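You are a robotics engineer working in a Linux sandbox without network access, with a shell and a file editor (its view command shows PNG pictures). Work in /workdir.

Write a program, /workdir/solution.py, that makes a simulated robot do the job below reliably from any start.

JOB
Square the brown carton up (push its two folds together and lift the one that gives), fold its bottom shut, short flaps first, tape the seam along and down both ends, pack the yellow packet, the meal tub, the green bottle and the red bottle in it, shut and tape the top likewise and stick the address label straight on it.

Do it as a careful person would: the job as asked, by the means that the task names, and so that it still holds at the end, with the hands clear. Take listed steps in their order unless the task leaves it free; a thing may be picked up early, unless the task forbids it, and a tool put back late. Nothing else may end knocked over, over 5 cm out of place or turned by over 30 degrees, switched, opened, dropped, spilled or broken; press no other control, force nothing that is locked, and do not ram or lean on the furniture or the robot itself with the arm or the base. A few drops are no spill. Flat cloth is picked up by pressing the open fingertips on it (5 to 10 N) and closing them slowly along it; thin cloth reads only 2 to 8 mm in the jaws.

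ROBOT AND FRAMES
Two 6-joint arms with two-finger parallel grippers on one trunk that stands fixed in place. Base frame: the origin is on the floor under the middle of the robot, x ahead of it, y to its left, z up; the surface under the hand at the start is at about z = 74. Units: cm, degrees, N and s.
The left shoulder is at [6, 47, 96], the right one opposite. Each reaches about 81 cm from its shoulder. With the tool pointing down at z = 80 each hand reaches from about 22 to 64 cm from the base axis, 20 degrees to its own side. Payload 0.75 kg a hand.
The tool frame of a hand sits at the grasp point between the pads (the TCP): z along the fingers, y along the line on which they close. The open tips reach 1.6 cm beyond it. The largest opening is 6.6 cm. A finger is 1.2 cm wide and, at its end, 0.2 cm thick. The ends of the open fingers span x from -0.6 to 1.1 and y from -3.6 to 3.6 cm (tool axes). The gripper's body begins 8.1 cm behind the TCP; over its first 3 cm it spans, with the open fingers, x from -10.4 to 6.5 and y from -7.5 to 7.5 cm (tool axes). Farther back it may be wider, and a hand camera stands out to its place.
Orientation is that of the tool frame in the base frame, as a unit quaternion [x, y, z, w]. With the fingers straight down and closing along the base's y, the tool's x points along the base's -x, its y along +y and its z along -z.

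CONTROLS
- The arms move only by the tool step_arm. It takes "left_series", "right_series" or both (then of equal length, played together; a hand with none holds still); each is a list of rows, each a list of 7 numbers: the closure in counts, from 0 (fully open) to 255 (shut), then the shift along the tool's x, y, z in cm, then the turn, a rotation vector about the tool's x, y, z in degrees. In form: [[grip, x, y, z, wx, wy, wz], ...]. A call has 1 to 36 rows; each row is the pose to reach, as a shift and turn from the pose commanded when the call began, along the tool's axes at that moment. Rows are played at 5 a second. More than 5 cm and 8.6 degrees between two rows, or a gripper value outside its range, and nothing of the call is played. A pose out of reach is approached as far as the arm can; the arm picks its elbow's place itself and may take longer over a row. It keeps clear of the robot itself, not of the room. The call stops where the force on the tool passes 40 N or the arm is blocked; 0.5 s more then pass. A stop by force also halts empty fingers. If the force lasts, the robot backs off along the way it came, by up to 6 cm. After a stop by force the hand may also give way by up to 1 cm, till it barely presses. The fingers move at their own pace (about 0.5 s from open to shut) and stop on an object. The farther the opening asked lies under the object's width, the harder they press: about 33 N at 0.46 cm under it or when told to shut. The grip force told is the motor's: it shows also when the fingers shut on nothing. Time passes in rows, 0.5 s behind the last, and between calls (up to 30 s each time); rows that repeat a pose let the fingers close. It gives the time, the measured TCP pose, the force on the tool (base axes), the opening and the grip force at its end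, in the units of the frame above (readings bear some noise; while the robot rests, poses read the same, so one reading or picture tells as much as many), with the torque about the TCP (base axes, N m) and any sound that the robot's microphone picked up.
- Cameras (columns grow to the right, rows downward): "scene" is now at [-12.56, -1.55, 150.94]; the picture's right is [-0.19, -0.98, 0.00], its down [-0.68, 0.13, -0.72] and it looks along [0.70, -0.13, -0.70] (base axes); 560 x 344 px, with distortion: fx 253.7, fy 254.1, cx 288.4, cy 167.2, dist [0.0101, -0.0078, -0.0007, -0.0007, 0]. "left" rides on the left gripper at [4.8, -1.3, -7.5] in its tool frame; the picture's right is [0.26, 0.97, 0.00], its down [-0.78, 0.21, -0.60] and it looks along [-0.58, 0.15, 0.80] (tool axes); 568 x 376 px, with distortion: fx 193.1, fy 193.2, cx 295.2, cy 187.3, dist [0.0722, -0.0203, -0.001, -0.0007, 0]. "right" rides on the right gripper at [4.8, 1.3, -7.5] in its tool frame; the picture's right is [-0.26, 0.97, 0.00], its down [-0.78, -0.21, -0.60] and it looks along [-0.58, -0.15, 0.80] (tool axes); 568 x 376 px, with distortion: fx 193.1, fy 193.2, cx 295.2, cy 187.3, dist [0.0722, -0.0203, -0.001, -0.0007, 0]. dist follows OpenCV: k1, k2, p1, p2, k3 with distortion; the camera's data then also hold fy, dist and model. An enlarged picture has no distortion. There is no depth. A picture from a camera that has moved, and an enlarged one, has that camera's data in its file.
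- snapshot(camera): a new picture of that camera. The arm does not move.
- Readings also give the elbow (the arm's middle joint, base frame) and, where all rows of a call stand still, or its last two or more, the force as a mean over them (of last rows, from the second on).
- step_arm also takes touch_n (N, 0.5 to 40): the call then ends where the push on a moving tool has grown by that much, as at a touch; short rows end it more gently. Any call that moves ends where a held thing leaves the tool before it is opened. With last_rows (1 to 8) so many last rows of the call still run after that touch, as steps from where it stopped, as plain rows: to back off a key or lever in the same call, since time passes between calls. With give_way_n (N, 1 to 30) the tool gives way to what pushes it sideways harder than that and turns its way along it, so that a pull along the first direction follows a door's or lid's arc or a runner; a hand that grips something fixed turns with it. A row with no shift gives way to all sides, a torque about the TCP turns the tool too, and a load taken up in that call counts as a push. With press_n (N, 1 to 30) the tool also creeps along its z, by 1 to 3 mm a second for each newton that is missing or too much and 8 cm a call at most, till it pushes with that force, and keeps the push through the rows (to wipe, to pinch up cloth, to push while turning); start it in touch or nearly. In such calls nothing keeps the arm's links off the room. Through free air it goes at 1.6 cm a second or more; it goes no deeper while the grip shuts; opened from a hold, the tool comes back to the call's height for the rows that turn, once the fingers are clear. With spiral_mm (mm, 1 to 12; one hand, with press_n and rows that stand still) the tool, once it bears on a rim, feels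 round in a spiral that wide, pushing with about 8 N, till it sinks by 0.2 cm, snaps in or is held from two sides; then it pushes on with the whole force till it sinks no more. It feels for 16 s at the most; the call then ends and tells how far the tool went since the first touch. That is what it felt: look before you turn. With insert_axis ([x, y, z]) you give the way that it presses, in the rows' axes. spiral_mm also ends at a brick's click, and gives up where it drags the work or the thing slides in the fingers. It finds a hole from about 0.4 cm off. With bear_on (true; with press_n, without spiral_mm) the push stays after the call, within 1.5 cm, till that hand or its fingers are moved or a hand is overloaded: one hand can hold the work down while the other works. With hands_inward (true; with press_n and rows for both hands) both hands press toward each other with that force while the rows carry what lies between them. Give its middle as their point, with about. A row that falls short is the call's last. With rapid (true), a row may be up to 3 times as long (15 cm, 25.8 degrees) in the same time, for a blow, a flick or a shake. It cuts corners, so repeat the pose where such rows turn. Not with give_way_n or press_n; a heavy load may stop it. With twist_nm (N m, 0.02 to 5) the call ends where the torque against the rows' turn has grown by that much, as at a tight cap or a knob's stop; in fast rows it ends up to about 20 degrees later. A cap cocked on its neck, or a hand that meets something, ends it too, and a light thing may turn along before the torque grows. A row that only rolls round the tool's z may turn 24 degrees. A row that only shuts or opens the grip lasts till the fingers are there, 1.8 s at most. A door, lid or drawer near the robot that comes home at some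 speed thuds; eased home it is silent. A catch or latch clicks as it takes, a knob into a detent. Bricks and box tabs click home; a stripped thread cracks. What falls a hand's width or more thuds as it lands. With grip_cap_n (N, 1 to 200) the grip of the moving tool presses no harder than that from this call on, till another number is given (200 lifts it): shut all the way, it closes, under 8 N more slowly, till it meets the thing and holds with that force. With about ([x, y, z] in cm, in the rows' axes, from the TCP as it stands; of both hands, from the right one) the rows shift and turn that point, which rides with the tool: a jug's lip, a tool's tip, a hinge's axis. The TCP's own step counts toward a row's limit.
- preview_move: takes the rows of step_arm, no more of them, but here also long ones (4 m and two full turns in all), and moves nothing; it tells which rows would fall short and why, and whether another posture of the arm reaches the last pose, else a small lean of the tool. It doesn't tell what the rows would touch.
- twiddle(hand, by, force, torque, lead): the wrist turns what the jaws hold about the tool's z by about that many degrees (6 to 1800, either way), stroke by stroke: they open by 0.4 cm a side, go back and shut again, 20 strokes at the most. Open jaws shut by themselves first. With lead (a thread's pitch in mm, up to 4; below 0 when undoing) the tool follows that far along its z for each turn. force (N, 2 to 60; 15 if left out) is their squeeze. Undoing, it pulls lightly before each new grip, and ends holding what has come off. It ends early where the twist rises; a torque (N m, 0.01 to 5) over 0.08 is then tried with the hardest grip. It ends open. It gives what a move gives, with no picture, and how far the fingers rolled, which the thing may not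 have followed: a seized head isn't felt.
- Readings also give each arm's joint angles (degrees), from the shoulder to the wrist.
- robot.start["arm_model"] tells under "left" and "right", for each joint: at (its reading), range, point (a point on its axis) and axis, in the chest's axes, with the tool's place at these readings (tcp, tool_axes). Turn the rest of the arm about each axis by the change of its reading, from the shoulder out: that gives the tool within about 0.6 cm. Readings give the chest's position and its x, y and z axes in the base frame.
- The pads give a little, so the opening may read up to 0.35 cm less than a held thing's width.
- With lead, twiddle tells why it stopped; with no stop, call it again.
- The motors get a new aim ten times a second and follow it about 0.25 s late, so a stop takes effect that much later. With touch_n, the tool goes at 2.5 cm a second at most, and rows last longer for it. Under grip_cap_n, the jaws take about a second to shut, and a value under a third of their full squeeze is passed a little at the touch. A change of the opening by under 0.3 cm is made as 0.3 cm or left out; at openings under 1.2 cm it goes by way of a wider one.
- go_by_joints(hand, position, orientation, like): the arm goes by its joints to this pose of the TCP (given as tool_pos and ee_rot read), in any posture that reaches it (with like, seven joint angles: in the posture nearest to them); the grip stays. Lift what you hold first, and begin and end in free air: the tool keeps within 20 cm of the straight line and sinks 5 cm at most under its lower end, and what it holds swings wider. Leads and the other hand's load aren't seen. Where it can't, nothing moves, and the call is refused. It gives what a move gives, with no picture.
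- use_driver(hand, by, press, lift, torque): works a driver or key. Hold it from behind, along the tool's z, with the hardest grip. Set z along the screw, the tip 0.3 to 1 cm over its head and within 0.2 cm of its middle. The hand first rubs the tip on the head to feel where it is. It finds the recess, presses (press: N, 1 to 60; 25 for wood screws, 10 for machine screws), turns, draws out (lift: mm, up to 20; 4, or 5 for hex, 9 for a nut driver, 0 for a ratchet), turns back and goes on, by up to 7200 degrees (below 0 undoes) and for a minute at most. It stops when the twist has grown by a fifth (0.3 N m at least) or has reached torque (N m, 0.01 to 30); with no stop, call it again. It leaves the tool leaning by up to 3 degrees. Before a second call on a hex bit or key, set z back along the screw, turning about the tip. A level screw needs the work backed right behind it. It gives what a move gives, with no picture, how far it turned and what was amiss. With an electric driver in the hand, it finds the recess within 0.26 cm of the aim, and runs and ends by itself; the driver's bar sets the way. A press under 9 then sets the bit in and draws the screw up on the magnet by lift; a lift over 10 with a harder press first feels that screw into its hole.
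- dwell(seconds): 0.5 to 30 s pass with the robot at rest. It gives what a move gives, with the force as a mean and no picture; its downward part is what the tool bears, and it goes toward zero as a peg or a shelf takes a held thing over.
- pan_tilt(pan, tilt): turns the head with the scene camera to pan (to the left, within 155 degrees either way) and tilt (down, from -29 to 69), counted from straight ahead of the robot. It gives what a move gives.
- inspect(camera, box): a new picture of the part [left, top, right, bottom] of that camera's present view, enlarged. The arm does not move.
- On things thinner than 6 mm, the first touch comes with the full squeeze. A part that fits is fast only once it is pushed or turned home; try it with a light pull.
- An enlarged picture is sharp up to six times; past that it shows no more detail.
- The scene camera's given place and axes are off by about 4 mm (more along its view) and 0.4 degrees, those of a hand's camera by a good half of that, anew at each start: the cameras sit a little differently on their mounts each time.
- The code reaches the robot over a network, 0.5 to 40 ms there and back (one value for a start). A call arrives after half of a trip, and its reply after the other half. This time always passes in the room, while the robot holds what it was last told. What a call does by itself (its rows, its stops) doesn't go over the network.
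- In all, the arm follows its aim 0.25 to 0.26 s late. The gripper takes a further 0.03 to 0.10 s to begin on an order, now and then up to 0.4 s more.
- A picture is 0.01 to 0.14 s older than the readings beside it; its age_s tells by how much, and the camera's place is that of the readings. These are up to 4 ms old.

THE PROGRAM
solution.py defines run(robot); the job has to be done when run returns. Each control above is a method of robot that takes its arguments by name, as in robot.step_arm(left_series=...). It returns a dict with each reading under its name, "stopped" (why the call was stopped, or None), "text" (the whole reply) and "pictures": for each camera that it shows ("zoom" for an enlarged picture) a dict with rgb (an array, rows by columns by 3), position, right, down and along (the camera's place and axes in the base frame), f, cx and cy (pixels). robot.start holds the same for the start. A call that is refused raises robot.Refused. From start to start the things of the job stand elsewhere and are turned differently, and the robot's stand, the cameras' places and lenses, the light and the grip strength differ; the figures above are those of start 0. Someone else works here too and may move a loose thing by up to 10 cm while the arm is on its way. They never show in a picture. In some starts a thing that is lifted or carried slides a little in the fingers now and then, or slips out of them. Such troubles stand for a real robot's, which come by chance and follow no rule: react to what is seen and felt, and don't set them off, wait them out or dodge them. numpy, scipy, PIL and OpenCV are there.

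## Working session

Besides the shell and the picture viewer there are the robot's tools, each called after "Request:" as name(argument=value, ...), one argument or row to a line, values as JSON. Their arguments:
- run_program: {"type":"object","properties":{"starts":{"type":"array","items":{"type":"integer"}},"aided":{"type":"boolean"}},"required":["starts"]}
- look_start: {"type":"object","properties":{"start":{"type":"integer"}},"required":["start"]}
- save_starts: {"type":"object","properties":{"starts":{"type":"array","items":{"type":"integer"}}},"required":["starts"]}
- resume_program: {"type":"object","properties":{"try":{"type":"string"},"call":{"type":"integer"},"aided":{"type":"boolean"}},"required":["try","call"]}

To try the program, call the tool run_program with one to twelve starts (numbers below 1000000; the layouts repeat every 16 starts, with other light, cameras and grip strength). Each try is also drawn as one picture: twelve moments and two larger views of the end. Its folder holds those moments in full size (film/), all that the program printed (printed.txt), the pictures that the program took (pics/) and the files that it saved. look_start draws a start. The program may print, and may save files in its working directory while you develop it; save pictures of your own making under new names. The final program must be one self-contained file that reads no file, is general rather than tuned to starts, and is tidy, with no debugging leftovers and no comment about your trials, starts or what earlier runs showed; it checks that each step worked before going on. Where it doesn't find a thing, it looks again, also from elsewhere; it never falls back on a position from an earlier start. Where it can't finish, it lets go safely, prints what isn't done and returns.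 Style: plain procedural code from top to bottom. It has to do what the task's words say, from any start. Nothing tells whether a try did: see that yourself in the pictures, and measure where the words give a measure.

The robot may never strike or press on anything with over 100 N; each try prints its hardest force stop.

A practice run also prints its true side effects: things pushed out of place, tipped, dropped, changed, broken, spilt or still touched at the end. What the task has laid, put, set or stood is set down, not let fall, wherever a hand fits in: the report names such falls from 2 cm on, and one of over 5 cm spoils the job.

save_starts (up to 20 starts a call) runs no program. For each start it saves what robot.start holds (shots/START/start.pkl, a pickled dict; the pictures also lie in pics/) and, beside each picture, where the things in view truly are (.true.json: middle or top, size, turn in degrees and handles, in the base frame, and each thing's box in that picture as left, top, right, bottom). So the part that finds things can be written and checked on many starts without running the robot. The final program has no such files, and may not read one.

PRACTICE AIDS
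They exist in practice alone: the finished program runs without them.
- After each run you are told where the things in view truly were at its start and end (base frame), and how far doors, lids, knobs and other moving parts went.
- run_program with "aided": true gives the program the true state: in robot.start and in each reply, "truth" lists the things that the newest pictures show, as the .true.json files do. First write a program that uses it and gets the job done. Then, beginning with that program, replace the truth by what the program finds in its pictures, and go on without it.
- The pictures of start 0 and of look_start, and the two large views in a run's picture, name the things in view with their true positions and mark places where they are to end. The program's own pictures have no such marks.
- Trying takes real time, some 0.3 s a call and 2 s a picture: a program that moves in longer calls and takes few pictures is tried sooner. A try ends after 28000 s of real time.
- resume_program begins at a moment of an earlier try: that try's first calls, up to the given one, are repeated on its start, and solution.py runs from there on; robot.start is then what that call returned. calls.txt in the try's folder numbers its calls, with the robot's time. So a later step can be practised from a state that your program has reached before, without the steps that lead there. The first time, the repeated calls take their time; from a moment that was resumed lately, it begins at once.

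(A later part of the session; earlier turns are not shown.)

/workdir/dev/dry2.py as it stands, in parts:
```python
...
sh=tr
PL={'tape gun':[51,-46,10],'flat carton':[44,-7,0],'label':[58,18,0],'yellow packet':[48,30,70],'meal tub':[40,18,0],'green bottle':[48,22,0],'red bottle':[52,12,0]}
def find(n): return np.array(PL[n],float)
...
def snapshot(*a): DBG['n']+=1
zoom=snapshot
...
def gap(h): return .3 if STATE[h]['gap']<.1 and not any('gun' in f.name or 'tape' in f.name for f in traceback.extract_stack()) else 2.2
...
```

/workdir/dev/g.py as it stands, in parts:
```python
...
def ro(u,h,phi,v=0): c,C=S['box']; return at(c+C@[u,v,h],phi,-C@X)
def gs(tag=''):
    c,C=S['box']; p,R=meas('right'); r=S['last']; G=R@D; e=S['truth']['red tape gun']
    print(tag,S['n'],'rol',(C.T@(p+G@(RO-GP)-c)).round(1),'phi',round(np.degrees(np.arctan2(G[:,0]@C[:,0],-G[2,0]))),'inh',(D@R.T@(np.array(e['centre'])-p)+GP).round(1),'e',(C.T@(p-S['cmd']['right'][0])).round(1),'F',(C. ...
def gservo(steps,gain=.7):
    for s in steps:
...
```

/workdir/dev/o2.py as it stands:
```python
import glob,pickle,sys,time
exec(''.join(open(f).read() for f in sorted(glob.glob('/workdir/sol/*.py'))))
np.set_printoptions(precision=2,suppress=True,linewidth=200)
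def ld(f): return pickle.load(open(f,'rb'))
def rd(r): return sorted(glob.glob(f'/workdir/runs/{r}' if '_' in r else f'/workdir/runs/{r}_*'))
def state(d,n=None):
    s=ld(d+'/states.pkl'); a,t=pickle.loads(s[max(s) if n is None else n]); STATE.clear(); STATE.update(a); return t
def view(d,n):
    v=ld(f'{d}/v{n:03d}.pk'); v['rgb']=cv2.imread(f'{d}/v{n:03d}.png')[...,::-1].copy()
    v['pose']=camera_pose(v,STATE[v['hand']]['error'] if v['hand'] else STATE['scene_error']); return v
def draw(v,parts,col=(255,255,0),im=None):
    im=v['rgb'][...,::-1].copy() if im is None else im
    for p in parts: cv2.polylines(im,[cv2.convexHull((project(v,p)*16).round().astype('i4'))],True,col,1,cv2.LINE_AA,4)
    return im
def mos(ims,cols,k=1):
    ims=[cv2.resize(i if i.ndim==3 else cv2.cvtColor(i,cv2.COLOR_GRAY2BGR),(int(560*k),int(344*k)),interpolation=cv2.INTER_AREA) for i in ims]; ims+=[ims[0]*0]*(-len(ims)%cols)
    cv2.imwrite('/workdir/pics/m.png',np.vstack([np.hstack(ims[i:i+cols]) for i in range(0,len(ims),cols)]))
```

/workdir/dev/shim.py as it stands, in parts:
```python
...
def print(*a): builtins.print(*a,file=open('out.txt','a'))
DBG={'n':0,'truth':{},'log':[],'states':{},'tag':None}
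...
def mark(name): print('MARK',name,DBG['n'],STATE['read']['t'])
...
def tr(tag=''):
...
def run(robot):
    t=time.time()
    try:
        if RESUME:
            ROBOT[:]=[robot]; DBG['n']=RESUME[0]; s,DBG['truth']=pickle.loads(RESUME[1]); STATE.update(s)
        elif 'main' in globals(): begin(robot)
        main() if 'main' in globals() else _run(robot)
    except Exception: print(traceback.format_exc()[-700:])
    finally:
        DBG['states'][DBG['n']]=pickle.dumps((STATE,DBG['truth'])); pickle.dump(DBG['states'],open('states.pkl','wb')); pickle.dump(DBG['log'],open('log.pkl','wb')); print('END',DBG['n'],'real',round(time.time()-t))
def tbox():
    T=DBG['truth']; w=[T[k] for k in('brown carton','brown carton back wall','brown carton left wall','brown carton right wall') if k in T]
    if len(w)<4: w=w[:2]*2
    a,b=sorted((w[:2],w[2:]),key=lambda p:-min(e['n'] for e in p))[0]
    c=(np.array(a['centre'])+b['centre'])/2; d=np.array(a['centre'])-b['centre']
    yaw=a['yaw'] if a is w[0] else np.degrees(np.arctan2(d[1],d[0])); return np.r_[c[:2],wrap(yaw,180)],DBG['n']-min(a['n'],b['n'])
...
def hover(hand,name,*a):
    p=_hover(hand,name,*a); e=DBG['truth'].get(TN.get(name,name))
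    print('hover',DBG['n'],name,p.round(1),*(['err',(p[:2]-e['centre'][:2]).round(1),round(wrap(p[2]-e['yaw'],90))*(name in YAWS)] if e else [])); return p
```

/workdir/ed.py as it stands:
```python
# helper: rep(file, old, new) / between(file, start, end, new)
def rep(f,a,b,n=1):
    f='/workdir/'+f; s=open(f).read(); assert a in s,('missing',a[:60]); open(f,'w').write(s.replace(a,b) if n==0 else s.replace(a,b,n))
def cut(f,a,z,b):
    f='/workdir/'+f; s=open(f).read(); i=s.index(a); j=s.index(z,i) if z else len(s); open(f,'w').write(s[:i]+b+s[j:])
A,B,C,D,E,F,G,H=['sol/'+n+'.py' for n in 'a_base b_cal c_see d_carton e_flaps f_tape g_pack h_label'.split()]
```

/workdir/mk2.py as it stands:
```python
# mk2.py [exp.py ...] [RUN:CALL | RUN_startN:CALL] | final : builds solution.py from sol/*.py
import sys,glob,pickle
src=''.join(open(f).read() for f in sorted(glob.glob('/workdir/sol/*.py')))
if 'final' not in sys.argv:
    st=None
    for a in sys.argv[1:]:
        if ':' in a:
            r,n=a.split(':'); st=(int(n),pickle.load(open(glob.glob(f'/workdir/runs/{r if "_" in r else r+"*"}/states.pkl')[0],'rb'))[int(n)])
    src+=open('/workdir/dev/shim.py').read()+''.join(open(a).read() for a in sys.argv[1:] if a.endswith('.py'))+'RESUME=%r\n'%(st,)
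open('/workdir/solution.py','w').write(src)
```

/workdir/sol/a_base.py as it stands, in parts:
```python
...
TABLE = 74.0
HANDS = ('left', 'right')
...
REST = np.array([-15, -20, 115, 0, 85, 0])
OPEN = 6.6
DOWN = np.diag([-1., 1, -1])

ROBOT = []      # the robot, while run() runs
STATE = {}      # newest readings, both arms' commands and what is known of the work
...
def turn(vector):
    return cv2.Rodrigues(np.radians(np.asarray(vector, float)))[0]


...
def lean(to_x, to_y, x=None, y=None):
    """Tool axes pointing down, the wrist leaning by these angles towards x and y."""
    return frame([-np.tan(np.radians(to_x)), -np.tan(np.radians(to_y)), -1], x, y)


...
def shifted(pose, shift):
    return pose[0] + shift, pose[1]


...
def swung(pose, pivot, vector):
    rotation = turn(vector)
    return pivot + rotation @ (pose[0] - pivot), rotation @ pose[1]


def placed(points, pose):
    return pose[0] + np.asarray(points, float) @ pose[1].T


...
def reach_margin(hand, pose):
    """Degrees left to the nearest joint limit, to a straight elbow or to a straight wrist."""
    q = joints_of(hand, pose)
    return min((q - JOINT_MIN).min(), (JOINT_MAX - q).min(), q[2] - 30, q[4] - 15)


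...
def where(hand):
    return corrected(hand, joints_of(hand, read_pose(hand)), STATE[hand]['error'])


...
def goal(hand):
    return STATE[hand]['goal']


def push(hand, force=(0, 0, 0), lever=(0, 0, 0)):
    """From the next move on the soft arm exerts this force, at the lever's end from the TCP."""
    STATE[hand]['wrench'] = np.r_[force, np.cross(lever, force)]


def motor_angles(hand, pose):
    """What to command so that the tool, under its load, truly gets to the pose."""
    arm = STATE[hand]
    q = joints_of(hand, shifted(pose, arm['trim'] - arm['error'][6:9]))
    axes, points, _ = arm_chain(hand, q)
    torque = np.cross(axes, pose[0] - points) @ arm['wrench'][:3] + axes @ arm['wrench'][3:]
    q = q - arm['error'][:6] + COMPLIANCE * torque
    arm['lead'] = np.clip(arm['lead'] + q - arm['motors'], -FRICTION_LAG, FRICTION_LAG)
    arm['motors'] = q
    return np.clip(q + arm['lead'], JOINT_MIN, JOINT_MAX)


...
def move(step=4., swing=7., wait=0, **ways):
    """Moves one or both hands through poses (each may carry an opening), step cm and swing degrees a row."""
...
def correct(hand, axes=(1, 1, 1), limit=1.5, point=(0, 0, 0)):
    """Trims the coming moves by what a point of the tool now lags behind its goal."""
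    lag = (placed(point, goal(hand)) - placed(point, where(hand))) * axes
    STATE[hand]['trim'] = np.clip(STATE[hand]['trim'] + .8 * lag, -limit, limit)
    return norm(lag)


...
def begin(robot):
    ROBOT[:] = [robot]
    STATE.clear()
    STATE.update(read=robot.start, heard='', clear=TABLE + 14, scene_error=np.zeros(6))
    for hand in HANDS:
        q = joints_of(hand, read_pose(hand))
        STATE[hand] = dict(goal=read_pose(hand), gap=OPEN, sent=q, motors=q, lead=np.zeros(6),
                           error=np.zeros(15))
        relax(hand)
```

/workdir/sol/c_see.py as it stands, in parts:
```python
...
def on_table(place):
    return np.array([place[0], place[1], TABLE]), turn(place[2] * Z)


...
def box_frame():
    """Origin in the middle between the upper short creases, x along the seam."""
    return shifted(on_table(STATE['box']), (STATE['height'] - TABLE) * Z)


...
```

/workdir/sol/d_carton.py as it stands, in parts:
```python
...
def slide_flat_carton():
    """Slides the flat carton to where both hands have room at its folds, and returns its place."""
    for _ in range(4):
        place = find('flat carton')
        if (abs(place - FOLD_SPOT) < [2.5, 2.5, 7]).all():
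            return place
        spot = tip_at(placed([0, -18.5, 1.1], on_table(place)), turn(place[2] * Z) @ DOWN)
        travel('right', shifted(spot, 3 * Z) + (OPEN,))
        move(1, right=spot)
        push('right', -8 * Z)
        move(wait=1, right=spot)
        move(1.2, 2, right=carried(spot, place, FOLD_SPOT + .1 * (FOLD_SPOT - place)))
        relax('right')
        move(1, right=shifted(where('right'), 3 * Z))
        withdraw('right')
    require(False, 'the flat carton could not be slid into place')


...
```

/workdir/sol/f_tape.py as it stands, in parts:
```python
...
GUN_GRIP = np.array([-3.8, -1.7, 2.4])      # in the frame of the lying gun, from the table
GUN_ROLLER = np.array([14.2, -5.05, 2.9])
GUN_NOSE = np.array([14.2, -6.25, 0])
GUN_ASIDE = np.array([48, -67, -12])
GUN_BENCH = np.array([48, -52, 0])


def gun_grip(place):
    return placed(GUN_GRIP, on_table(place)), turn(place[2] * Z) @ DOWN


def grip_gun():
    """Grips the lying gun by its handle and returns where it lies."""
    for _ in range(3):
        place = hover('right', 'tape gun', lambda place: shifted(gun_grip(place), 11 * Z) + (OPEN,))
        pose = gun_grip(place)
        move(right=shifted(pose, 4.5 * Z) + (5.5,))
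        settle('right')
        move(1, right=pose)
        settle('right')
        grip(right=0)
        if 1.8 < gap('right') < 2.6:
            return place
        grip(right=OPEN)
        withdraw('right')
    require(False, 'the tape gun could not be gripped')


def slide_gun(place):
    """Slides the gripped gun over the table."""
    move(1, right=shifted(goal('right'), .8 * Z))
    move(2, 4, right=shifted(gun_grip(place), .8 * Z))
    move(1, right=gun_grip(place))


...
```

```bash
cd /workdir
for r in 046 047 048 049; do echo "## $r"; head -c 3000 runs/${r}_*/out.txt | cut -c1-170; done; cat dev/e28.py
```

```text
## 046
[41.95 -9.35 91.8 ] [-0.88  0.47  0.  ]
{'name': 'red tape gun', 'centre': [51.1, -65.7, 76.9], 'size': [30.7, 12.5, 5.8], 'yaw': 10.0, 'tilt': 0, 'foot_top_z': [74.0, 79.8], 'handles': [[42.1, -68.9, 76.9]], '
grip 113 in hand [-0.1 -0.2  0.2] y 10.0 t 0 lo 74.0 roller [ 66.  -68.   76.8] e [ 0.3  0.5 -0.1] er [ 1.  1. -0.] F [-1.  1.  3.] T [-0.05, -0.09, 0.01] gap 2.19 
REACH right -49 114 None
SHORT 114  row 10 (row 10: joint 2 at its end (1 is at the shoulder); short by 0.7 cm and 5.0 degrees)
STOP 114 row 11 (right hand): the arm was blocked
90 114 in hand [-0.  -0.2 -0.1] y 12.0 t 44 lo 73.4 roller [ 67.3 -68.   77. ] e [0. 0. 0.] er [0. 0. 0.] F [ 5. -4. -0.] T [0.06, -0.16, 0.05] gap 2.19 
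REACH right 1 115 [-37.  69.   0.  31.  32. 119. -34.]
up 115 in hand [ 0.4 -0.2  0.1] y -29.0 t 90 lo 86.7 roller [ 55.4 -42.2  88.4] e [-0.2  0.2 -1.6] er [-1.  2. -0.] F [ 8. -3. -7.] T [0.0, 0.04, 0.13] gap 2.19 
A 116 in hand [ 0.5 -0.2  0.1] y -34.0 t 89 lo 88.2 roller [ 55.4 -17.5  90. ] e [-0.5  0.3 -1.8] er [-1.  3.  1.] F [-8. -3. -4.] T [0.03, -0.01, 0.12] gap 2.19 
A 118 in hand [ 0.5 -0.3  0.2] y -17.0 t 92 lo 85.9 roller [ 55.1 -16.3  87.7] e [ 0.1 -0.  -1.2] er [0. 2. 1.] F [1. 0. 0.] T [-0.03, 0.2, -0.1] gap 2.19 
MARK A 121 205.4
real 45
## 047
REACH left 41 122 [61. 29.  0. 87.  6. 15. -7.]
 122 bb=84 bt=4 bw=92 fb=87 gun [57.1, -17.6, 102.0] y-17 t92 lb=89 rb=89 rt=0 rw=87 ton [46.0, -2.5, 86.9] y152 t90
 l 122 p [35.83 -7.74 94.76] e [ 0.28 -0.48  2.09] er [-2.2 -0.9  0.6] F [1.3, -2.7, 10.3] gap 6.59
(14, -4, 8) 123 rol [14.3 -0.8 -5.2] phi 8 inh [ 0.6 -0.3  0.1] e [ 0.3  0.1 -2.4] F [ 6.  6. -7.] gap 2.19 box [0.  0.2 0. ] L [-6.2 -1.5  2.9]
(13, -4, 8) 124 rol [13.  -0.4 -4.8] phi 8 inh [ 0.5 -0.3  0.2] e [ 0.3  0.1 -2.8] F [ 6.  8. -7.] gap 2.19 box [0.  0.2 0. ] L [-6.2 -1.5  2.9]
(12, -4, 8) 125 rol [12.8 -0.4 -4.2] phi 9 inh [ 0.5 -0.2  0.1] e [ 1.  -0.2 -2.9] F [10.  7. -7.] gap 2.19 box [0.  0.2 0. ] L [-6.2 -1.4  2.9]
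(11.5, -4, 8) 126 rol [12.3 -0.3 -4. ] phi 9 inh [ 0.5 -0.1  0.2] e [ 1.5 -0.4 -2.8] F [10.  7. -7.] gap 2.21 box [-0.1  0.5  0. ] L [-6.2 -1.5  2.9]
(11.5, -4, 8) 127 rol [11.9 -0.1 -3.9] phi 9 inh [ 0.6 -0.   0.1] e [ 1.6 -0.4 -2.7] F [11.  7. -8.] gap 2.22 box [-0.2  0.5  0. ] L [-6.2 -1.5  2.9]
(12, -2, 8) 128 rol [11.7 -0.3 -2.8] phi 9 inh [ 0.5 -0.   0. ] e [ 1.3 -0.4 -3.5] F [  3.   0. -10.] gap 2.22 box [-0.2  0.6  0.1] L [-6.2 -1.5  2.8]
(12, 0, 8) 129 rol [11.7  0.2 -0.4] phi 8 inh [0.5 0.  0.1] e [ 1.2 -0.1 -3.7] F [  3.   1. -10.] gap 2.22 box [-0.2  0.6  0.1] L [-6.2 -1.5  2.8]
(11.5, 1.2, 10) 130 rol [11.1  0.3  1.5] phi 10 inh [0.4 0.1 0. ] e [ 1.   0.  -3.3] F [ 3.  0. -7.] gap 2.22 box [-0.3  0.9  0. ] L [-6.2 -1.4  2.8]
(10, 1.3, 12) 131 rol [9.1 0.9 2.4] phi 12 inh [ 0.6 -0.1  0.1] e [ 0.1  0.5 -2.3] F [ 6.  7. -3.] gap 2.19 box [-0.3  0.9  0. ] L [-6.2 -1.4  2.7]
(8, 1.3, 15) 132 rol [7.8 0.3 2.4] phi 15 inh [ 0.6 -0.2  0. ] e [ 0.2  0.3 -1.5] F [6. 6. 0.] gap 2.19 box [-0.3  0.9  0. ] L [-6.2 -1.4  2.7]
(6, 1.5, 15) 133 rol [6.3 0.1 2.4] phi 16 inh [ 0.6 -0.2  0.1] e [ 0.3  0.2 -1. ] F [4. 6. 2.] gap 2.19 box [-0.3  0.9  0. ] L [-6.2 -1.4  2.6]
 133 bb=90 bt=2 bw=92 fb=90 gun [48.5, -12.4, 108.6] y-24 t91 lb=89 rb=89 rt=0 rw=87 ton [45.7, -1.7, 86.9] y154 t90
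real 31
## 048
(5, 1.5, 8) 134 rol [4.8 0.1 2.4] phi 10 inh [ 0.6 -0.2  0.1] e [-0.2  0.  -0.3] F [-2. -5.  4.] gap 2.19 box [-0.3  0.9  0. ] L [-6.2 -1.4  2.6]
(4, 1.5, 0) 135 rol [3.6 0.2 2.2] phi 1 inh [ 0.6 -0.1  0.2] e [-0.2  0.   0.2] F [-2. -4.  5.] gap 2.19 box [-0.3  0.9  0. ] L [-6.2 -1.4  2.6]
(4, 3, 0) 136 rol [ 3.3 -0.   2.2] phi 0 inh [ 0.6 -0.1  0.2] e [-0.6  0.3 -0.9] F [-2. -2.  1.] gap 2.19 box [-0.3  0.9  0. ] L [-6.2 -1.4  2.6]
(4, 5, 0) 137 rol [ 3.9 -0.6  2.6] phi 0 inh [ 0.5 -0.1  0.1] e [-0.4  0.4 -3.1] F [-2. -0. -8.] gap 2.19 box [-0.3  0.9  0. ] L [-6.2 -1.4  2.6]
(4, 7, 0) 138 rol [ 4.4 -0.2  5.9] phi 0 inh [ 0.5 -0.   0.2] e [ 0.1  0.5 -3.5] F [ 0. -1. -9.] gap 2.19 box [-0.3  0.9  0. ] L [-6.2 -1.4  2.6]
 138 bb=90 bt=2 bw=92 fb=90 gun [50.5, -13.3, 111.3] y-142 t88 lb=90 rb=90 rt=0 rw=87 ton [45.7, -1.7, 86.9] y154 t90
 98.8, 105.9, 35.3, 68.1]
right_elbow: [14.4, -42.62, 125.12]
right joints allow a turn about the tool's z of: [100.0, -240.0]
chest position: [-0.01, -0.0, 96.0]
chest axes: [[1.0, 0.0, 0.0001], [0.0, 1.0, 0.0], [-0.0001, 0.0, 1.0]]
head pan, tilt: [-15.0, 48.0]
stops so far: 2, the hardest at 40 N
real 17
## 049
(6, 1.0, 15) 134 rol [6.4 0.3 2.3] phi 17 inh [ 0.5 -0.3  0.1] e [0.3 0.1 0.1] F [4. 3. 6.] gap 2.19 box [-0.3  0.9  0. ] L [-6.2 -1.4  2.6]
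 134 bb=90 bt=2 bw=92 fb=90 gun [48.2, -12.4, 108.6] y-22 t92 lb=90 rb=90 rt=0 rw=87 ton [45.7, -1.7, 86.9] y154 t90
lifted 135 bb=90 bt=2 bw=92 fb=89 gun [48.2, -12.4, 108.6] y-22 t92 lb=90 rb=90 rt=0 rw=87 ton [45.7, -1.7, 86.9] y154 t90
 l 136 p [43.86 -3.1  94.23] e [-0.33 -0.1  -0.38] er [ 0.8  0.5 -0.6] F [-12.0, 9.0, -1.4] gap 6.59
 l 137 p [44.05 -3.7  94.07] e [-0.14 -0.7   2.46] er [-2.2  0.1  0.5] F [7.8, -7.2, 16.6] gap 6.59
 137 bb=90 bt=3 bw=92 fb=90 gun [48.1, -12.4, 108.5] y-24 t91 lb=90 rb=90 rt=0 rw=87 ton [45.6, -1.8, 86.9] y154 t90
(3, 1.5, 20) 138 rol [3.3 0.4 2.2] phi 23 inh [ 0.5 -0.3  0.3] e [0.3 0.2 0.3] F [4. 4. 6.] gap 2.19 box [-0.3  0.7  0. ] L [-0.8  6.   2.3]
(0, 1.5, 25) 139 rol [0.2 0.2 1.7] phi 28 inh [ 0.2 -0.2  0.3] e [0.2 0.3 0.1] F [1. 4. 7.] gap 2.29 box [-0.3  0.7  0. ] L [-0.8  6.   2.3]
(-3, 1.5, 30) 140 rol [-3.   0.   1.4] phi 33 inh [ 0.1 -0.2  0.2] e [ 0.2  0.3 -0.1] F [2. 5. 6.] gap 2.3 box [-0.3  0.7  0. ] L [-0.8  6.   2.3]
REACH right -4 141 [  63.   -1.    0.  125. -179.   34.  -38.]
SHORT 141  row 4 (row 4: joint 4 at its end (1 is at the shoulder); short by 0.9 cm and 1.0 degrees)
(-6, 1.5, 40) 141 rol [-4.2 -0.2  1.3] phi 37 inh [-0.  -0.3  0.2] e [3.6 0.2 0.5] F [1. 1. 6.] gap 2.32 box [-0.3  0.7  0. ] L [-0.8  6.   2.3]
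SHORT 142  row 2 (row 2: joint 4 at its end (1 is at the shoulder); short by 1.2 cm and 1.0 degrees)
(-9, 1.5, 50) 142 rol [-4.5 -0.1  1.3] phi 39 inh [-0.  -0.2  0.1] e [9.9 0.  1.9] F [2. 1. 4.] gap 2.3 box [-0.3  0.7  0. ] L [-0.8  6.   2.3]
SHORT 143  row 2 (row 2: joint 4 at its end (1 is at the shoulder); short by 1.1 cm and 1.0 degrees)
(-11, 1.5, 55) 143 rol [-4.9 -0.1  1.2] phi 39 inh [-0.  -0.2  0.1] e [14.3 -0.7  2.6] F [ 2. -3.  5.] gap 2.3 box [-0.3  0.7  0. ] L [-0.8  6.   2.3]
SHORT 144  row 2 (row 2: joint 4 at its end (1 is at the shoulder); short by 1.0 cm and 1.0 degrees)
(-12, 0.8, 60) 144 rol [-5.1  0.1  1.2] phi 41 inh [ 0.  -0.1  0.1] e [16.3 -1.5  4. ] F [ 2. -5.  4.] gap 2.32 box [-0.3  0.8  0. ] L [-0.8  6.   2.3]
(-12, -1, 60) 145 rol [-5.8  1.   0.5] phi 42 inh [-0.1  0.   0.1] e [15.4 -1.2  5.3] F [-0.  1. 11.] gap 2.43 box [-0.3  1.   0. ] L [-0.8  6.   2.2]
SHORT 146  row 1 (row 1: joint 4 at its end (1 is at the shoulder); short by 0.9 cm and 1.0 degrees)
(-11.8, -3, 60) 146 rol [-5.8  1.   0.5] phi 42 inh [-0.1  0.   0.1] e [15.2 -1.2  8.4] F [-1. -0. 11.] gap 2.42 box [-0.3  1.   0. ] L [-0.8  6.   2.2]
SHORT 147  row 3 (row 3: joint 4 at its end (1 is at the shoulder); short by 1.0 cm and 1.0 degrees)
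(-11.8, -5, 60) 147 rol [-6.3  1.3 -0.6] phi 42 inh [-0.2  0.3  0. ] e [14.4 -1.2 11.5] F [-1. -1. 12.] gap 2.59 box [-0.3  1.4  0. ] L [-0.6  6.6  2.2]
 147 bb=90 bt=-1 bw=92 fb=90 gun [31.6, -3.2, 105.4] y-16 t95 lb=90 rb=90 rt=0 rw=87 ton [45.9, -1.2, 86.9] y154 t90
MARK B 149 235.9
(-11.8, -5, 50) 150 
def main():
    gservo([(5,1.5,8),(4,1.5,0),(4,3,0),(4,5,0),(4,7,0)]); tr()
    zoom([50,-14,92],12,'a0'); hzoom('left',[50,-14,93],8,'a1'); print(S['last']['text'][-300:])
```

```bash
cd /workdir && python3 - <<'E'
from ed import *
rep(A,"""    q = q - arm['error'][:6] + COMP""","""    torque += np.cross(axes, placed(arm['load'][1], pose) - points) @ Z * arm['load'][0]
    q = q - arm['error'][:6] + COMP""")
rep(A,"error=np.zeros(15))","error=np.zeros(15), load=NO_LOAD)")
rep(A,"OPEN = 6.6\n","OPEN = 6.6\nNO_LOAD = (0, (0, 0, 0))    # a held thing's weight, and its middle in the tool frame\n")
rep('dev/shim.py',"STATE.update(s)","STATE.update(s); [STATE[h].setdefault('load',NO_LOAD) for h in HANDS]")
rep(F,"GUN_ROLLER =","GUN_AXES = lean(-25, 0, x=-X)\nGUN_LOAD = (6, GUN_AXES.T @ [6, 1.5, .5])\nGUN_ROLLER =")
rep(F,"turn(place[2] * Z) @ DOWN","turn(place[2] * Z) @ GUN_AXES")
open(F,'a').write('''def gun_raising():
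    """Poses that roll the gun upright with its nose on the table, where it would sag in the fingers."""
    nose = placed(GUN_NOSE, on_table(GUN_BENCH))
    return [shifted(swung(swung(gun_grip(GUN_BENCH), nose, roll * X), nose, pitch * Y), up * Z)
            for roll, pitch, up in [(10 * k, 2.5 * k, .3) for k in range(10)] + [(90, 35, .5), (90, 50, 1)]]


def roller_at(along, height, tilt, side=0.):
    """Pose with the roller at this point of the box frame and the handle tilted towards the robot."""
    gun = box_frame()[1] @ turn((90 - tilt) * Y) @ turn(90 * X)
    return placed([along, side, height], box_frame()) + gun @ (GUN_GRIP - GUN_ROLLER), gun @ GUN_AXES


def raise_gun():
    grip_gun()
    slide_gun(GUN_BENCH)
    STATE['right']['load'] = (GUN_LOAD[0] * .7, (0, 0, 0))
    move(3, 5, right=gun_raising())
    STATE['right']['load'] = GUN_LOAD
    move(2, 5, right=[roller_at(20, TABLE + 6 - STATE['height'], 25, -38), roller_at(16, -3, 8, -14)])


''')
open('dev/shim.py','a').write('''def gs(tag=''):
    c,C=box_frame(); p,R=where('right'); G=R@GUN_AXES.T; e=DBG['truth'].get('red tape gun'); r=STATE['read']
    print(tag,DBG['n'],'rol',(C.T@(p+G@(GUN_ROLLER-GUN_GRIP)-c)).round(1),'phi',round(np.degrees(np.arctan2(G[:,0]@C[:,0],-G[2,0]))),*(['inh',(G.T@(np.array(e['centre'])-p)+GUN_GRIP-[0,0,2.9]).round(1),'t',e['tilt'],'box',(tbox()[0]-STATE['box'][:3]).round(1)] if e else []),'F',(C.T@r['right_force']).round().astype(int),'T',round(C[:,1]@r['right_wrist_torque'],2),'g',gap('right'),r.get('heard') or '')
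''')
rep('dev/dry2.py',"sh=tr","sh=gs=tr")
E
cat > dev/x3.py <<'E'
def main():
    push('left',[0,0,-9]); move(left=goal('left'))
    raise_gun(); gs('up')
    RO=GUN_AXES.T@(GUN_ROLLER-GUN_GRIP)
    move(2,right=roller_at(14.5,-4.5,8),wait=1); gs(); correct('right',point=RO); move(right=goal('right')); gs('A'); mark('A')
    zoom([52,-10,95],22); snapshot('right'); snapshot('left')
    for f in (2,4,6,8,10):
        p=roller_at(12.55,-4.5,8); move(.5,right=p); push('right',-f*box_frame()[1][:,0],p[1]@RO); push('left',f*box_frame()[1][:,0]-11*Z); move(right=p,wait=3); gs(f)
        push('right'); push('left',-11*Z); STATE['heard']=''; move(.5,right=roller_at(16,-4.5,8)); gs('off')
        if 'rip' in STATE['heard']: break
    tr()
E
python3 mk2.py dev/x3.py 053:159 && python3 dev/dry2.py
```

```text
REACH right 163 grip_gun:893 [ -5.  18. 124.  25.  15. -38.] 33.5
REACH right 164 settle:273 [ -5.  18. 124.  25.  15. -38.] 33.5
REACH right 165 grip_gun:895 [ -5.  26. 124.  47.   8. -60.] 33.4
REACH right 166 settle:273 [ -5.  26. 124.  47.   8. -60.] 33.4
REACH right 167 grip_gun:897 [ -5.  26. 124.  47.   8. -60.] 33.4
REACH right 168 slide_gun:907 [ -5.  24. 124.  41.   9. -54.] 33.4
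REACH right 169 slide_gun:908 [-13.  21. 131.  57.   6. -68.] 30.5
REACH right 170 slide_gun:909 [-13.  23. 131.  69.   6. -80.] 30.5
REACH right 171 raise_gun:935 [-13.  22. 131.  64.   6. -75.] 30.5
MARK A 174 261.2
```

```bash
cd /workdir && python3 - <<'E'
exec(open('dev/o2.py').read())
def path(pl,sl,pk):
    nose=placed(GUN_NOSE,on_table(pl)); G=on_table(pl)[1]
    return [shifted(swung(swung(gun_grip(pl),nose,10*k*G[:,0]),nose,pk*k*G[:,1]),sl*k*Y) for k in range(10)]
R=[]
for x in (50,53,56,59):
  for yaw in (0,10,20,30):
    for sl in (0,.7,1.4):
      for pk in (1.5,2.5):
        R.append((round(min(reach_margin('right',p) for p in path([x,-66,yaw],sl,pk))),x,yaw,sl,pk))
print(sorted(R)[::-1][:24])
E
```

```text
[(10, 50, 10, 1.4, 2.5), (9, 56, 0, 1.4, 2.5), (7, 56, 0, 1.4, 1.5), (7, 50, 10, 1.4, 1.5), (6, 53, 10, 1.4, 2.5), (6, 53, 0, 1.4, 2.5), (6, 53, 0, 1.4, 1.5), (6, 53, 0, 0.7, 2.5), (5, 59, 0, 1.4, 2.5), (5, 50, 0, 1.4, 2.5), (5, 50, 0, 1.4, 1.5), (5, 50, 0, 0.7, 2.5), (5, 50, 0, 0.7, 1.5), (3, 59, 0, 1.4, 1.5), (3, 53, 10, 1.4, 1.5), (3, 53, 0, 0.7, 1.5), (2, 50, 20, 1.4, 2.5), (1, 50, 10, 0.7, 2.5), (0, 56, 10, 1.4, 2.5), (0, 56, 0, 0.7, 2.5), (-1, 56, 0, 0.7, 1.5), (-1, 50, 20, 1.4, 1.5), (-2, 56, 10, 1.4, 1.5), (-2, 50, 10, 0.7, 1.5)]
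```

```bash
cd /workdir && python3 - <<'E'
from ed import *
rep(F,"[48, -67, -12])\nGUN_BENCH = np.array([48, -52, 0])","[52, -67, 8])")
cut(F,"def gun_grip(","        move(right=shifted(pose, 4.5",'''def gun_grip(place, axes):
    return placed(GUN_GRIP, on_table(place)), turn(place[2] * Z) @ axes


def grip_gun(axes):
    """Grips the lying gun by its handle and returns where it lies."""
    for _ in range(3):
        place = hover('right', 'tape gun', lambda place: shifted(gun_grip(place, DOWN), 11 * Z) + (OPEN,))
        pose = gun_grip(place, axes)
''')
rep(F,"gun_grip(place), .8","gun_grip(place, DOWN), .8"); rep(F,"right=gun_grip(place))","right=gun_grip(place, DOWN))")
cut(F,"def gun_raising","def roller_at",'''def gun_raising(place):
    """Poses that roll the gun upright with its nose on the table; lifted flat it would sag in the fingers."""
    nose, axes = placed(GUN_NOSE, on_table(place)), on_table(place)[1]
    return [shifted(swung(swung(gun_grip(place, GUN_AXES), nose, 10 * k * axes[:, 0]), nose, 2.5 * k * axes[:, 1]),
                    [0, 1.4 * k, .3]) for k in range(10)]


''')
cut(F,"    grip_gun()\n    slide_gun(GUN_B","    STATE['right']['load'] = (","    place = grip_gun(GUN_AXES)\n"); rep(F,"gun_raising())","gun_raising(place))")
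rep('dev/dry2.py',"[51,-46,10]","[52,-66,8]")
E
python3 mk2.py dev/x3.py 053:159 && python3 dev/dry2.py
```

```text
MARK A 170 261.2
```

Request:
resume_program(
  try="053_start0",
  call=159,
  aided=true,
)

```text
start 0: the program ran to its end; ended at 313 s after 32 calls; force stops 1, the hardest at 40 N; side effects: order gun is still touched; order front bottom is still touched; picture: runs/054_start0/film.png
truly, at the start (base frame, cm): yellow packet middle [48.5, 30.7, 75.7], turned -106.0 degrees; brown carton inside top [42.3, -5.0, 81.8], turned -105.0 degrees; meal tub middle [40.2, 18.0, 76.2], turned 96.0 degrees; green bottle middle [47.9, 21.9, 78.2], turned -126.0 degrees; red bottle middle [52.5, 12.1, 78.2], turned -118.0 degrees; address label middle [62.0, 21.0, 81.5], turned -93.0 degrees; brown carton back bottom flap middle [34.1, -18.2, 75.1], turned to 0.0 degrees (shut 90.0, open 0.0); brown carton front bottom flap middle [38.1, -3.8, 74.2], turned to 0.0 degrees (shut 90.0, open 0.0); brown carton back wall middle [42.9, -20.7, 75.1], turned to 178.0 degrees (shut 90.0, open 0.0); brown carton left bottom flap middle [39.4, -0.5, 74.8], turned to 0.0 degrees (shut 90.0, open 0.0); brown carton left wall middle [47.8, -2.8, 74.8], turned to 2.0 degrees (shut 90.0, open 0.0); brown carton back top flap middle [51.7, -23.1, 75.1], turned to 0.0 degrees (shut 90.0, open 0.0); brown carton front top flap middle [55.7, -8.6, 74.2], turned to 0.0 degrees (shut 90.0, open 0.0); brown carton left top flap middle [56.2, -5.1, 74.8], turned to 0.0 degrees (shut 90.0, open 0.0); label feeder middle [64.5, 20.8, 77.7], turned -93.0 degrees
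truly, at the end (base frame, cm): brown carton middle [45.9, -4.8, 86.5], turned -171.0 degrees; yellow packet middle [48.5, 30.7, 75.7], turned -106.0 degrees; brown carton inside top [47.1, -12.1, 91.6], turned -171.0 degrees; meal tub middle [40.2, 18.0, 76.2], turned 96.0 degrees; green bottle middle [47.9, 21.9, 78.2], turned -126.0 degrees; red bottle middle [52.5, 12.1, 78.2], turned -118.0 degrees; address label middle [62.0, 21.0, 81.5], turned -93.0 degrees; brown carton front bottom flap middle [45.7, -3.6, 95.5], turned to -11.8 degrees (shut 90.0, open 0.0); red tape gun middle [65.0, -13.0, 109.5], turned 23.0 degrees; brown carton right bottom flap middle [37.3, -14.1, 93.9], turned to 56.1 degrees (shut 90.0, open 0.0); brown carton left bottom flap middle [53.6, -10.1, 94.5], turned to 43.3 degrees (shut 90.0, open 0.0); brown carton right wall middle [34.2, -14.2, 86.8], turned to 75.6 degrees (shut 90.0, open 0.0); brown carton back bottom flap middle [44.7, -20.8, 96.3], turned to -18.3 degrees (shut 90.0, open 0.0); brown carton back wall middle [44.6, -20.1, 87.3], turned to 104.4 degrees (shut 90.0, open 0.0); brown carton left wall middle [56.3, -10.8, 86.9], turned to 75.6 degrees (shut 90.0, open 0.0); brown carton front top flap middle [45.8, -3.8, 77.6], turned to -24.2 degrees (shut 90.0, open 0.0)
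truly, parts that move: brown carton back bottom flap turns from 90 (shut) to 0 (open) degrees: 0 at the start, -47.9 to 1.9 on the way, -18.3 at the end; brown carton front bottom flap turns from 90 (shut) to 0 (open) degrees: 0 at the start, -11.8 to 20.7 on the way, -11.8 at the end; brown carton back wall turns from 90 (shut) to 0 (open) degrees: 178 at the start, 45 to 178 on the way, 104.4 at the end; brown carton left bottom flap turns from 90 (shut) to 0 (open) degrees: 0 at the start, -0.6 to 89.4 on the way, 43.3 at the end; brown carton left wall turns from 90 (shut) to 0 (open) degrees: 2 at the start, 2 to 135 on the way, 75.6 at the end; brown carton back top flap turns from 90 (shut) to 0 (open) degrees: 0 at the start, -9.8 to 18.7 on the way, 5.4 at the end; brown carton front top flap turns from 90 (shut) to 0 (open) degrees: 0 at the start, -30.5 to 0 on the way, -24.2 at the end; brown carton left top flap turns from 90 (shut) to 0 (open) degrees: 0 at the start, 0 to 1.1 on the way, 1 at the end
```

```bash
cd /workdir && cat > l.sh <<'E'
#!/bin/bash
# l.sh [N last views | list of numbers] : out.txt of newest run + mosaic
cd /workdir; d=$(ls -d runs/*/ | tail -1); cat $d/out.txt; tail -5 $d/printed.txt
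[ -n "$1" ] && python3 - $d "$@" <<'P'
exec(open('dev/o2.py').read()); d=sys.argv[1]; fs=sorted(glob.glob(d+'v*.png'))[-int(sys.argv[2]):]; k=float(sys.argv[3]) if sys.argv[3:] else .8
print([f[-8:-4] for f in fs]); mos([cv2.imread(f) for f in fs],min(3 if len(fs)!=4 else 2,len(fs)),k)
P
true
E
chmod +x l.sh; ./l.sh 3
```

```text
hover 164 tape gun [ 48.8 -66.  -10.8] err [-0. -0.] -1
REACH right 167 grip_gun:894 [-31.  28. 119.  43.  12. -61.] 35.6
REACH right 168 settle:273 [-31.  28. 119.  43.  12. -61.] 35.6
REACH right 169 grip_gun:896 [-31.  28. 119.  43.  12. -61.] 35.6
REACH right 170 raise_gun:933 [-31.  27. 119.  41.  13. -59.] 35.6
up 171 rol [ 20.  -17.6   2.5] phi 13 inh [-1.   0.5 -2.3] t 100 box [ 3.7 -3.1 21.6] F [-8 -3 -6] T 0.14 g 2.16 
 172 rol [20.1 -3.3  1.5] phi 13 inh [-1.   0.4 -2.2] t 99 box [ 3.7 -3.1 21.6] F [-8 -4 -5] T 0.14 g 2.16 
A 173 rol [18.6 -3.7  0.3] phi 13 inh [-1.   0.4 -2.3] t 99 box [ 3.7 -3.1 21.6] F [15  7 -1] T 0.19 g 2.16 
MARK A 173 287.2
2 178 rol [15.7 -3.3  0.1] phi 11 inh [-1.   0.4 -2.3] t 99 box [ 3.3 -3.7 19.6] F [ 8  4 -5] T -0.29 g 2.16 
off 179 rol [20.  -3.7  1.6] phi 14 inh [-0.9  0.4 -2.3] t 99 box [ 3.3 -3.7 19.6] F [-14  -7  -7] T 0.01 g 2.16 
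4 181 rol [14.7 -2.7  0.4] phi 10 inh [-1.   0.4 -2.3] t 99 box [ 3.  -4.1 17.6] F [13  7 -2] T -0.39 g 2.16 
off 182 rol [20.  -3.7  1.6] phi 14 inh [-1.   0.4 -2.3] t 99 box [ 3.1 -4.1 17.6] F [-13  -6  -8] T 0.07 g 2.16 
6 184 rol [13.5 -2.2  0.6] phi 8 inh [-1.   0.5 -2.3] t 100 box [ 2.9 -4.4 17.6] F [11  5 -2] T -0.42 g 2.16 
off 185 rol [20.  -3.7  1.5] phi 14 inh [-1.   0.4 -2.3] t 100 box [ 3.  -4.3 17.6] F [-15  -7  -7] T 0.05 g 2.16 
8 187 rol [11.8 -2.   0.9] phi 5 inh [-1.   0.5 -2.4] t 101 box [ 2.2 -5.  17.6] F [ 5  2 -4] T -0.23 g 2.19 
off 188 rol [20.1 -3.7  1.6] phi 14 inh [-1.   0.4 -2.3] t 101 box [ 2.2 -5.1 17.6] F [-15  -6  -8] T 0.06 g 2.16 
10 190 rol [11.7 -2.   0.7] phi 4 inh [-1.1  0.5 -2.4] t 101 box [ 1.6 -5.2 17.6] F [10  4 -3] T -0.8 g 2.16 
off 191 rol [20.1 -3.8  1.6] phi 14 inh [-1.   0.4 -2.3] t 101 box [ 1.6 -5.2 17.6] F [-14  -7  -8] T 0.03 g 2.16 
 191 bb=-18 fb=-11 ft=-24 lb=43 lw=75 rb=56 ton [45.9, -4.8, 86.5] y-171 t87
END 191 real 134
['v174', 'v175', 'v176']
```

View /workdir/pics/m.png

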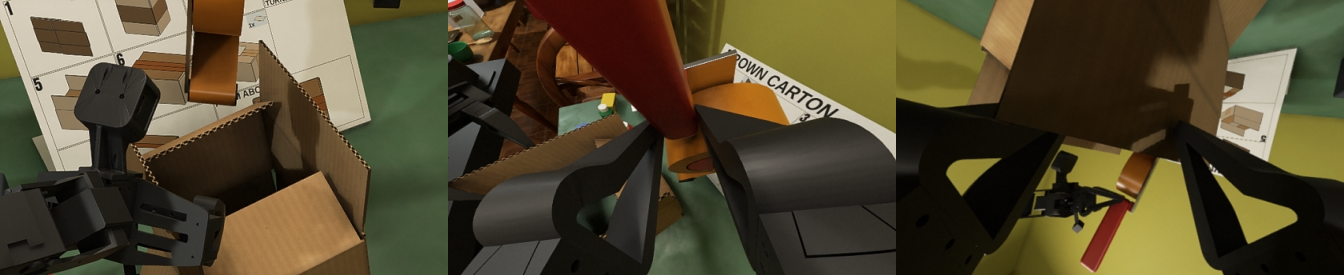

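```bash
cd /workdir && ls runs/054_start0 | head -20 | tr '\n' ' '; for r in 053 054; do echo; wc -l runs/${r}_start0/calls.txt; sed -n '1,2p;44,47p;60,62p;90p;120p;159,161p' runs/${r}_start0/calls.txt | cut -c1-110; done; grep -n -i "stop\|force" runs/054_start0/calls.txt | head -3 | cut -c1-200
```

```text
calls.txt film film.png log.pkl out.txt pics printed.txt solution.py states.pkl v161.pk v161.png v162.pk v162.png v164.pk v164.png v174.pk v174.png v175.pk v175.png v176.pk 
159 runs/053_start0/calls.txt
1 1.1 s pan_tilt
2 3.8 s step_arm
44 78.5 s step_arm
45 78.5 s snapshot
46 79.8 s inspect
47 82.0 s step_arm
60 96.4 s snapshot
61 96.9 s inspect
62 100.7 s step_arm
90 151.0 s step_arm
120 211.2 s step_arm
159 261.2 s inspect

191 runs/054_start0/calls.txt
1 1.1 s pan_tilt
2 3.8 s step_arm
44 78.5 s step_arm
45 78.5 s snapshot
46 79.8 s inspect
47 82.0 s step_arm
60 96.4 s snapshot
61 96.9 s inspect
62 100.7 s step_arm
90 151.0 s step_arm
120 211.3 s step_arm
159 261.6 s inspect
160 262.5 s step_arm
161 262.5 s snapshot
```

View /workdir/runs/054_start0/film.png

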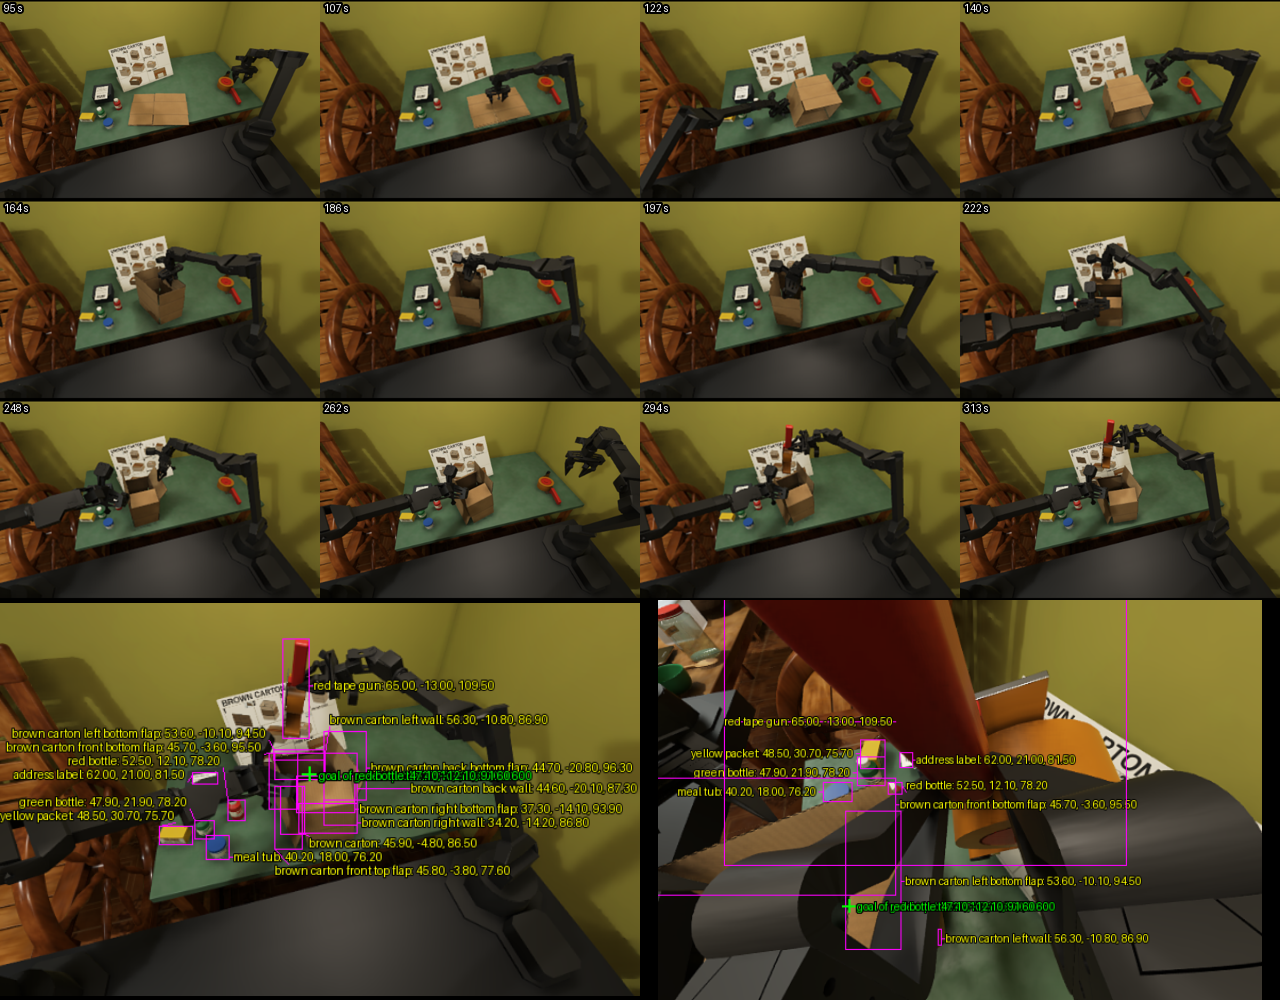

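```bash
cd /workdir && paste runs/053_start0/calls.txt runs/054_start0/calls.txt | awk '$2!=$6 && NR<160{printf "%s:%.1f ", $1,$6-$2}'; echo; paste runs/052_start0/calls.txt runs/051_start0/calls.txt | awk '$2!=$6 && NR<70{printf "%s:%.1f ", $1,$6-$2}'; ls runs/054_start0/film runs/053_start0/film | tr '\n' ' '; ls runs/054_start0/pics | head -8 | tr '\n' ' '; nproc
```

```text
103:-0.1 104:-0.1 105:-0.1 108:0.1 109:0.1 110:0.1 111:0.1 112:0.1 113:0.1 114:0.1 115:0.1 116:0.2 117:0.2 118:0.2 119:0.2 120:0.1 121:0.1 122:0.2 123:0.2 124:0.1 125:0.2 126:0.2 127:0.2 128:0.2 129:0.2 130:0.2 131:0.2 132:0.2 133:0.2 134:0.2 135:0.2 136:0.2 137:0.2 138:0.2 139:0.2 140:0.3 141:0.3 142:0.3 143:0.3 144:0.2 145:0.2 146:0.2 147:0.2 148:0.5 149:0.4 150:0.4 151:0.4 152:0.4 153:0.5 154:0.5 155:0.5 156:0.4 157:0.4 158:0.3 159:0.4 
61:-0.1 62:0.1 63:0.1 64:0.1 65:0.1 66:0.1 67:0.3 68:0.3 69:0.3 runs/053_start0/film: 00_95s.png 01_102s.png 02_108s.png 03_116s.png 04_130s.png 05_151s.png 06_164s.png 07_186s.png 08_208s.png 09_234s.png 10_247s.png 11_261s.png  runs/054_start0/film: 00_95s.png 01_107s.png 02_122s.png 03_140s.png 04_164s.png 05_186s.png 06_197s.png 07_222s.png 08_248s.png 09_262s.png 10_294s.png 11_313s.png 193_zoom.json 193_zoom.png 195_scene.json 195_scene.png 196_zoom.json 196_zoom.png 198_right.json 198_right.png 2
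```

```bash
cd /workdir && python3 - <<'E'
import cv2,numpy as np
fs=['053_start0/film/06_164s','054_start0/film/04_164s','053_start0/film/07_186s','054_start0/film/05_186s','054_start0/film/06_197s','054_start0/film/07_222s']
ims=[cv2.imread('runs/'+f+'.png') for f in fs]; h,w=ims[0].shape[:2]; print(h,w)
cv2.imwrite('pics/m.png',np.hstack([cv2.resize(i[int(h*.2):int(h*.7),int(w*.38):int(w*.62)],(200,260)) for i in ims]))
E
```

```text
400 640
```

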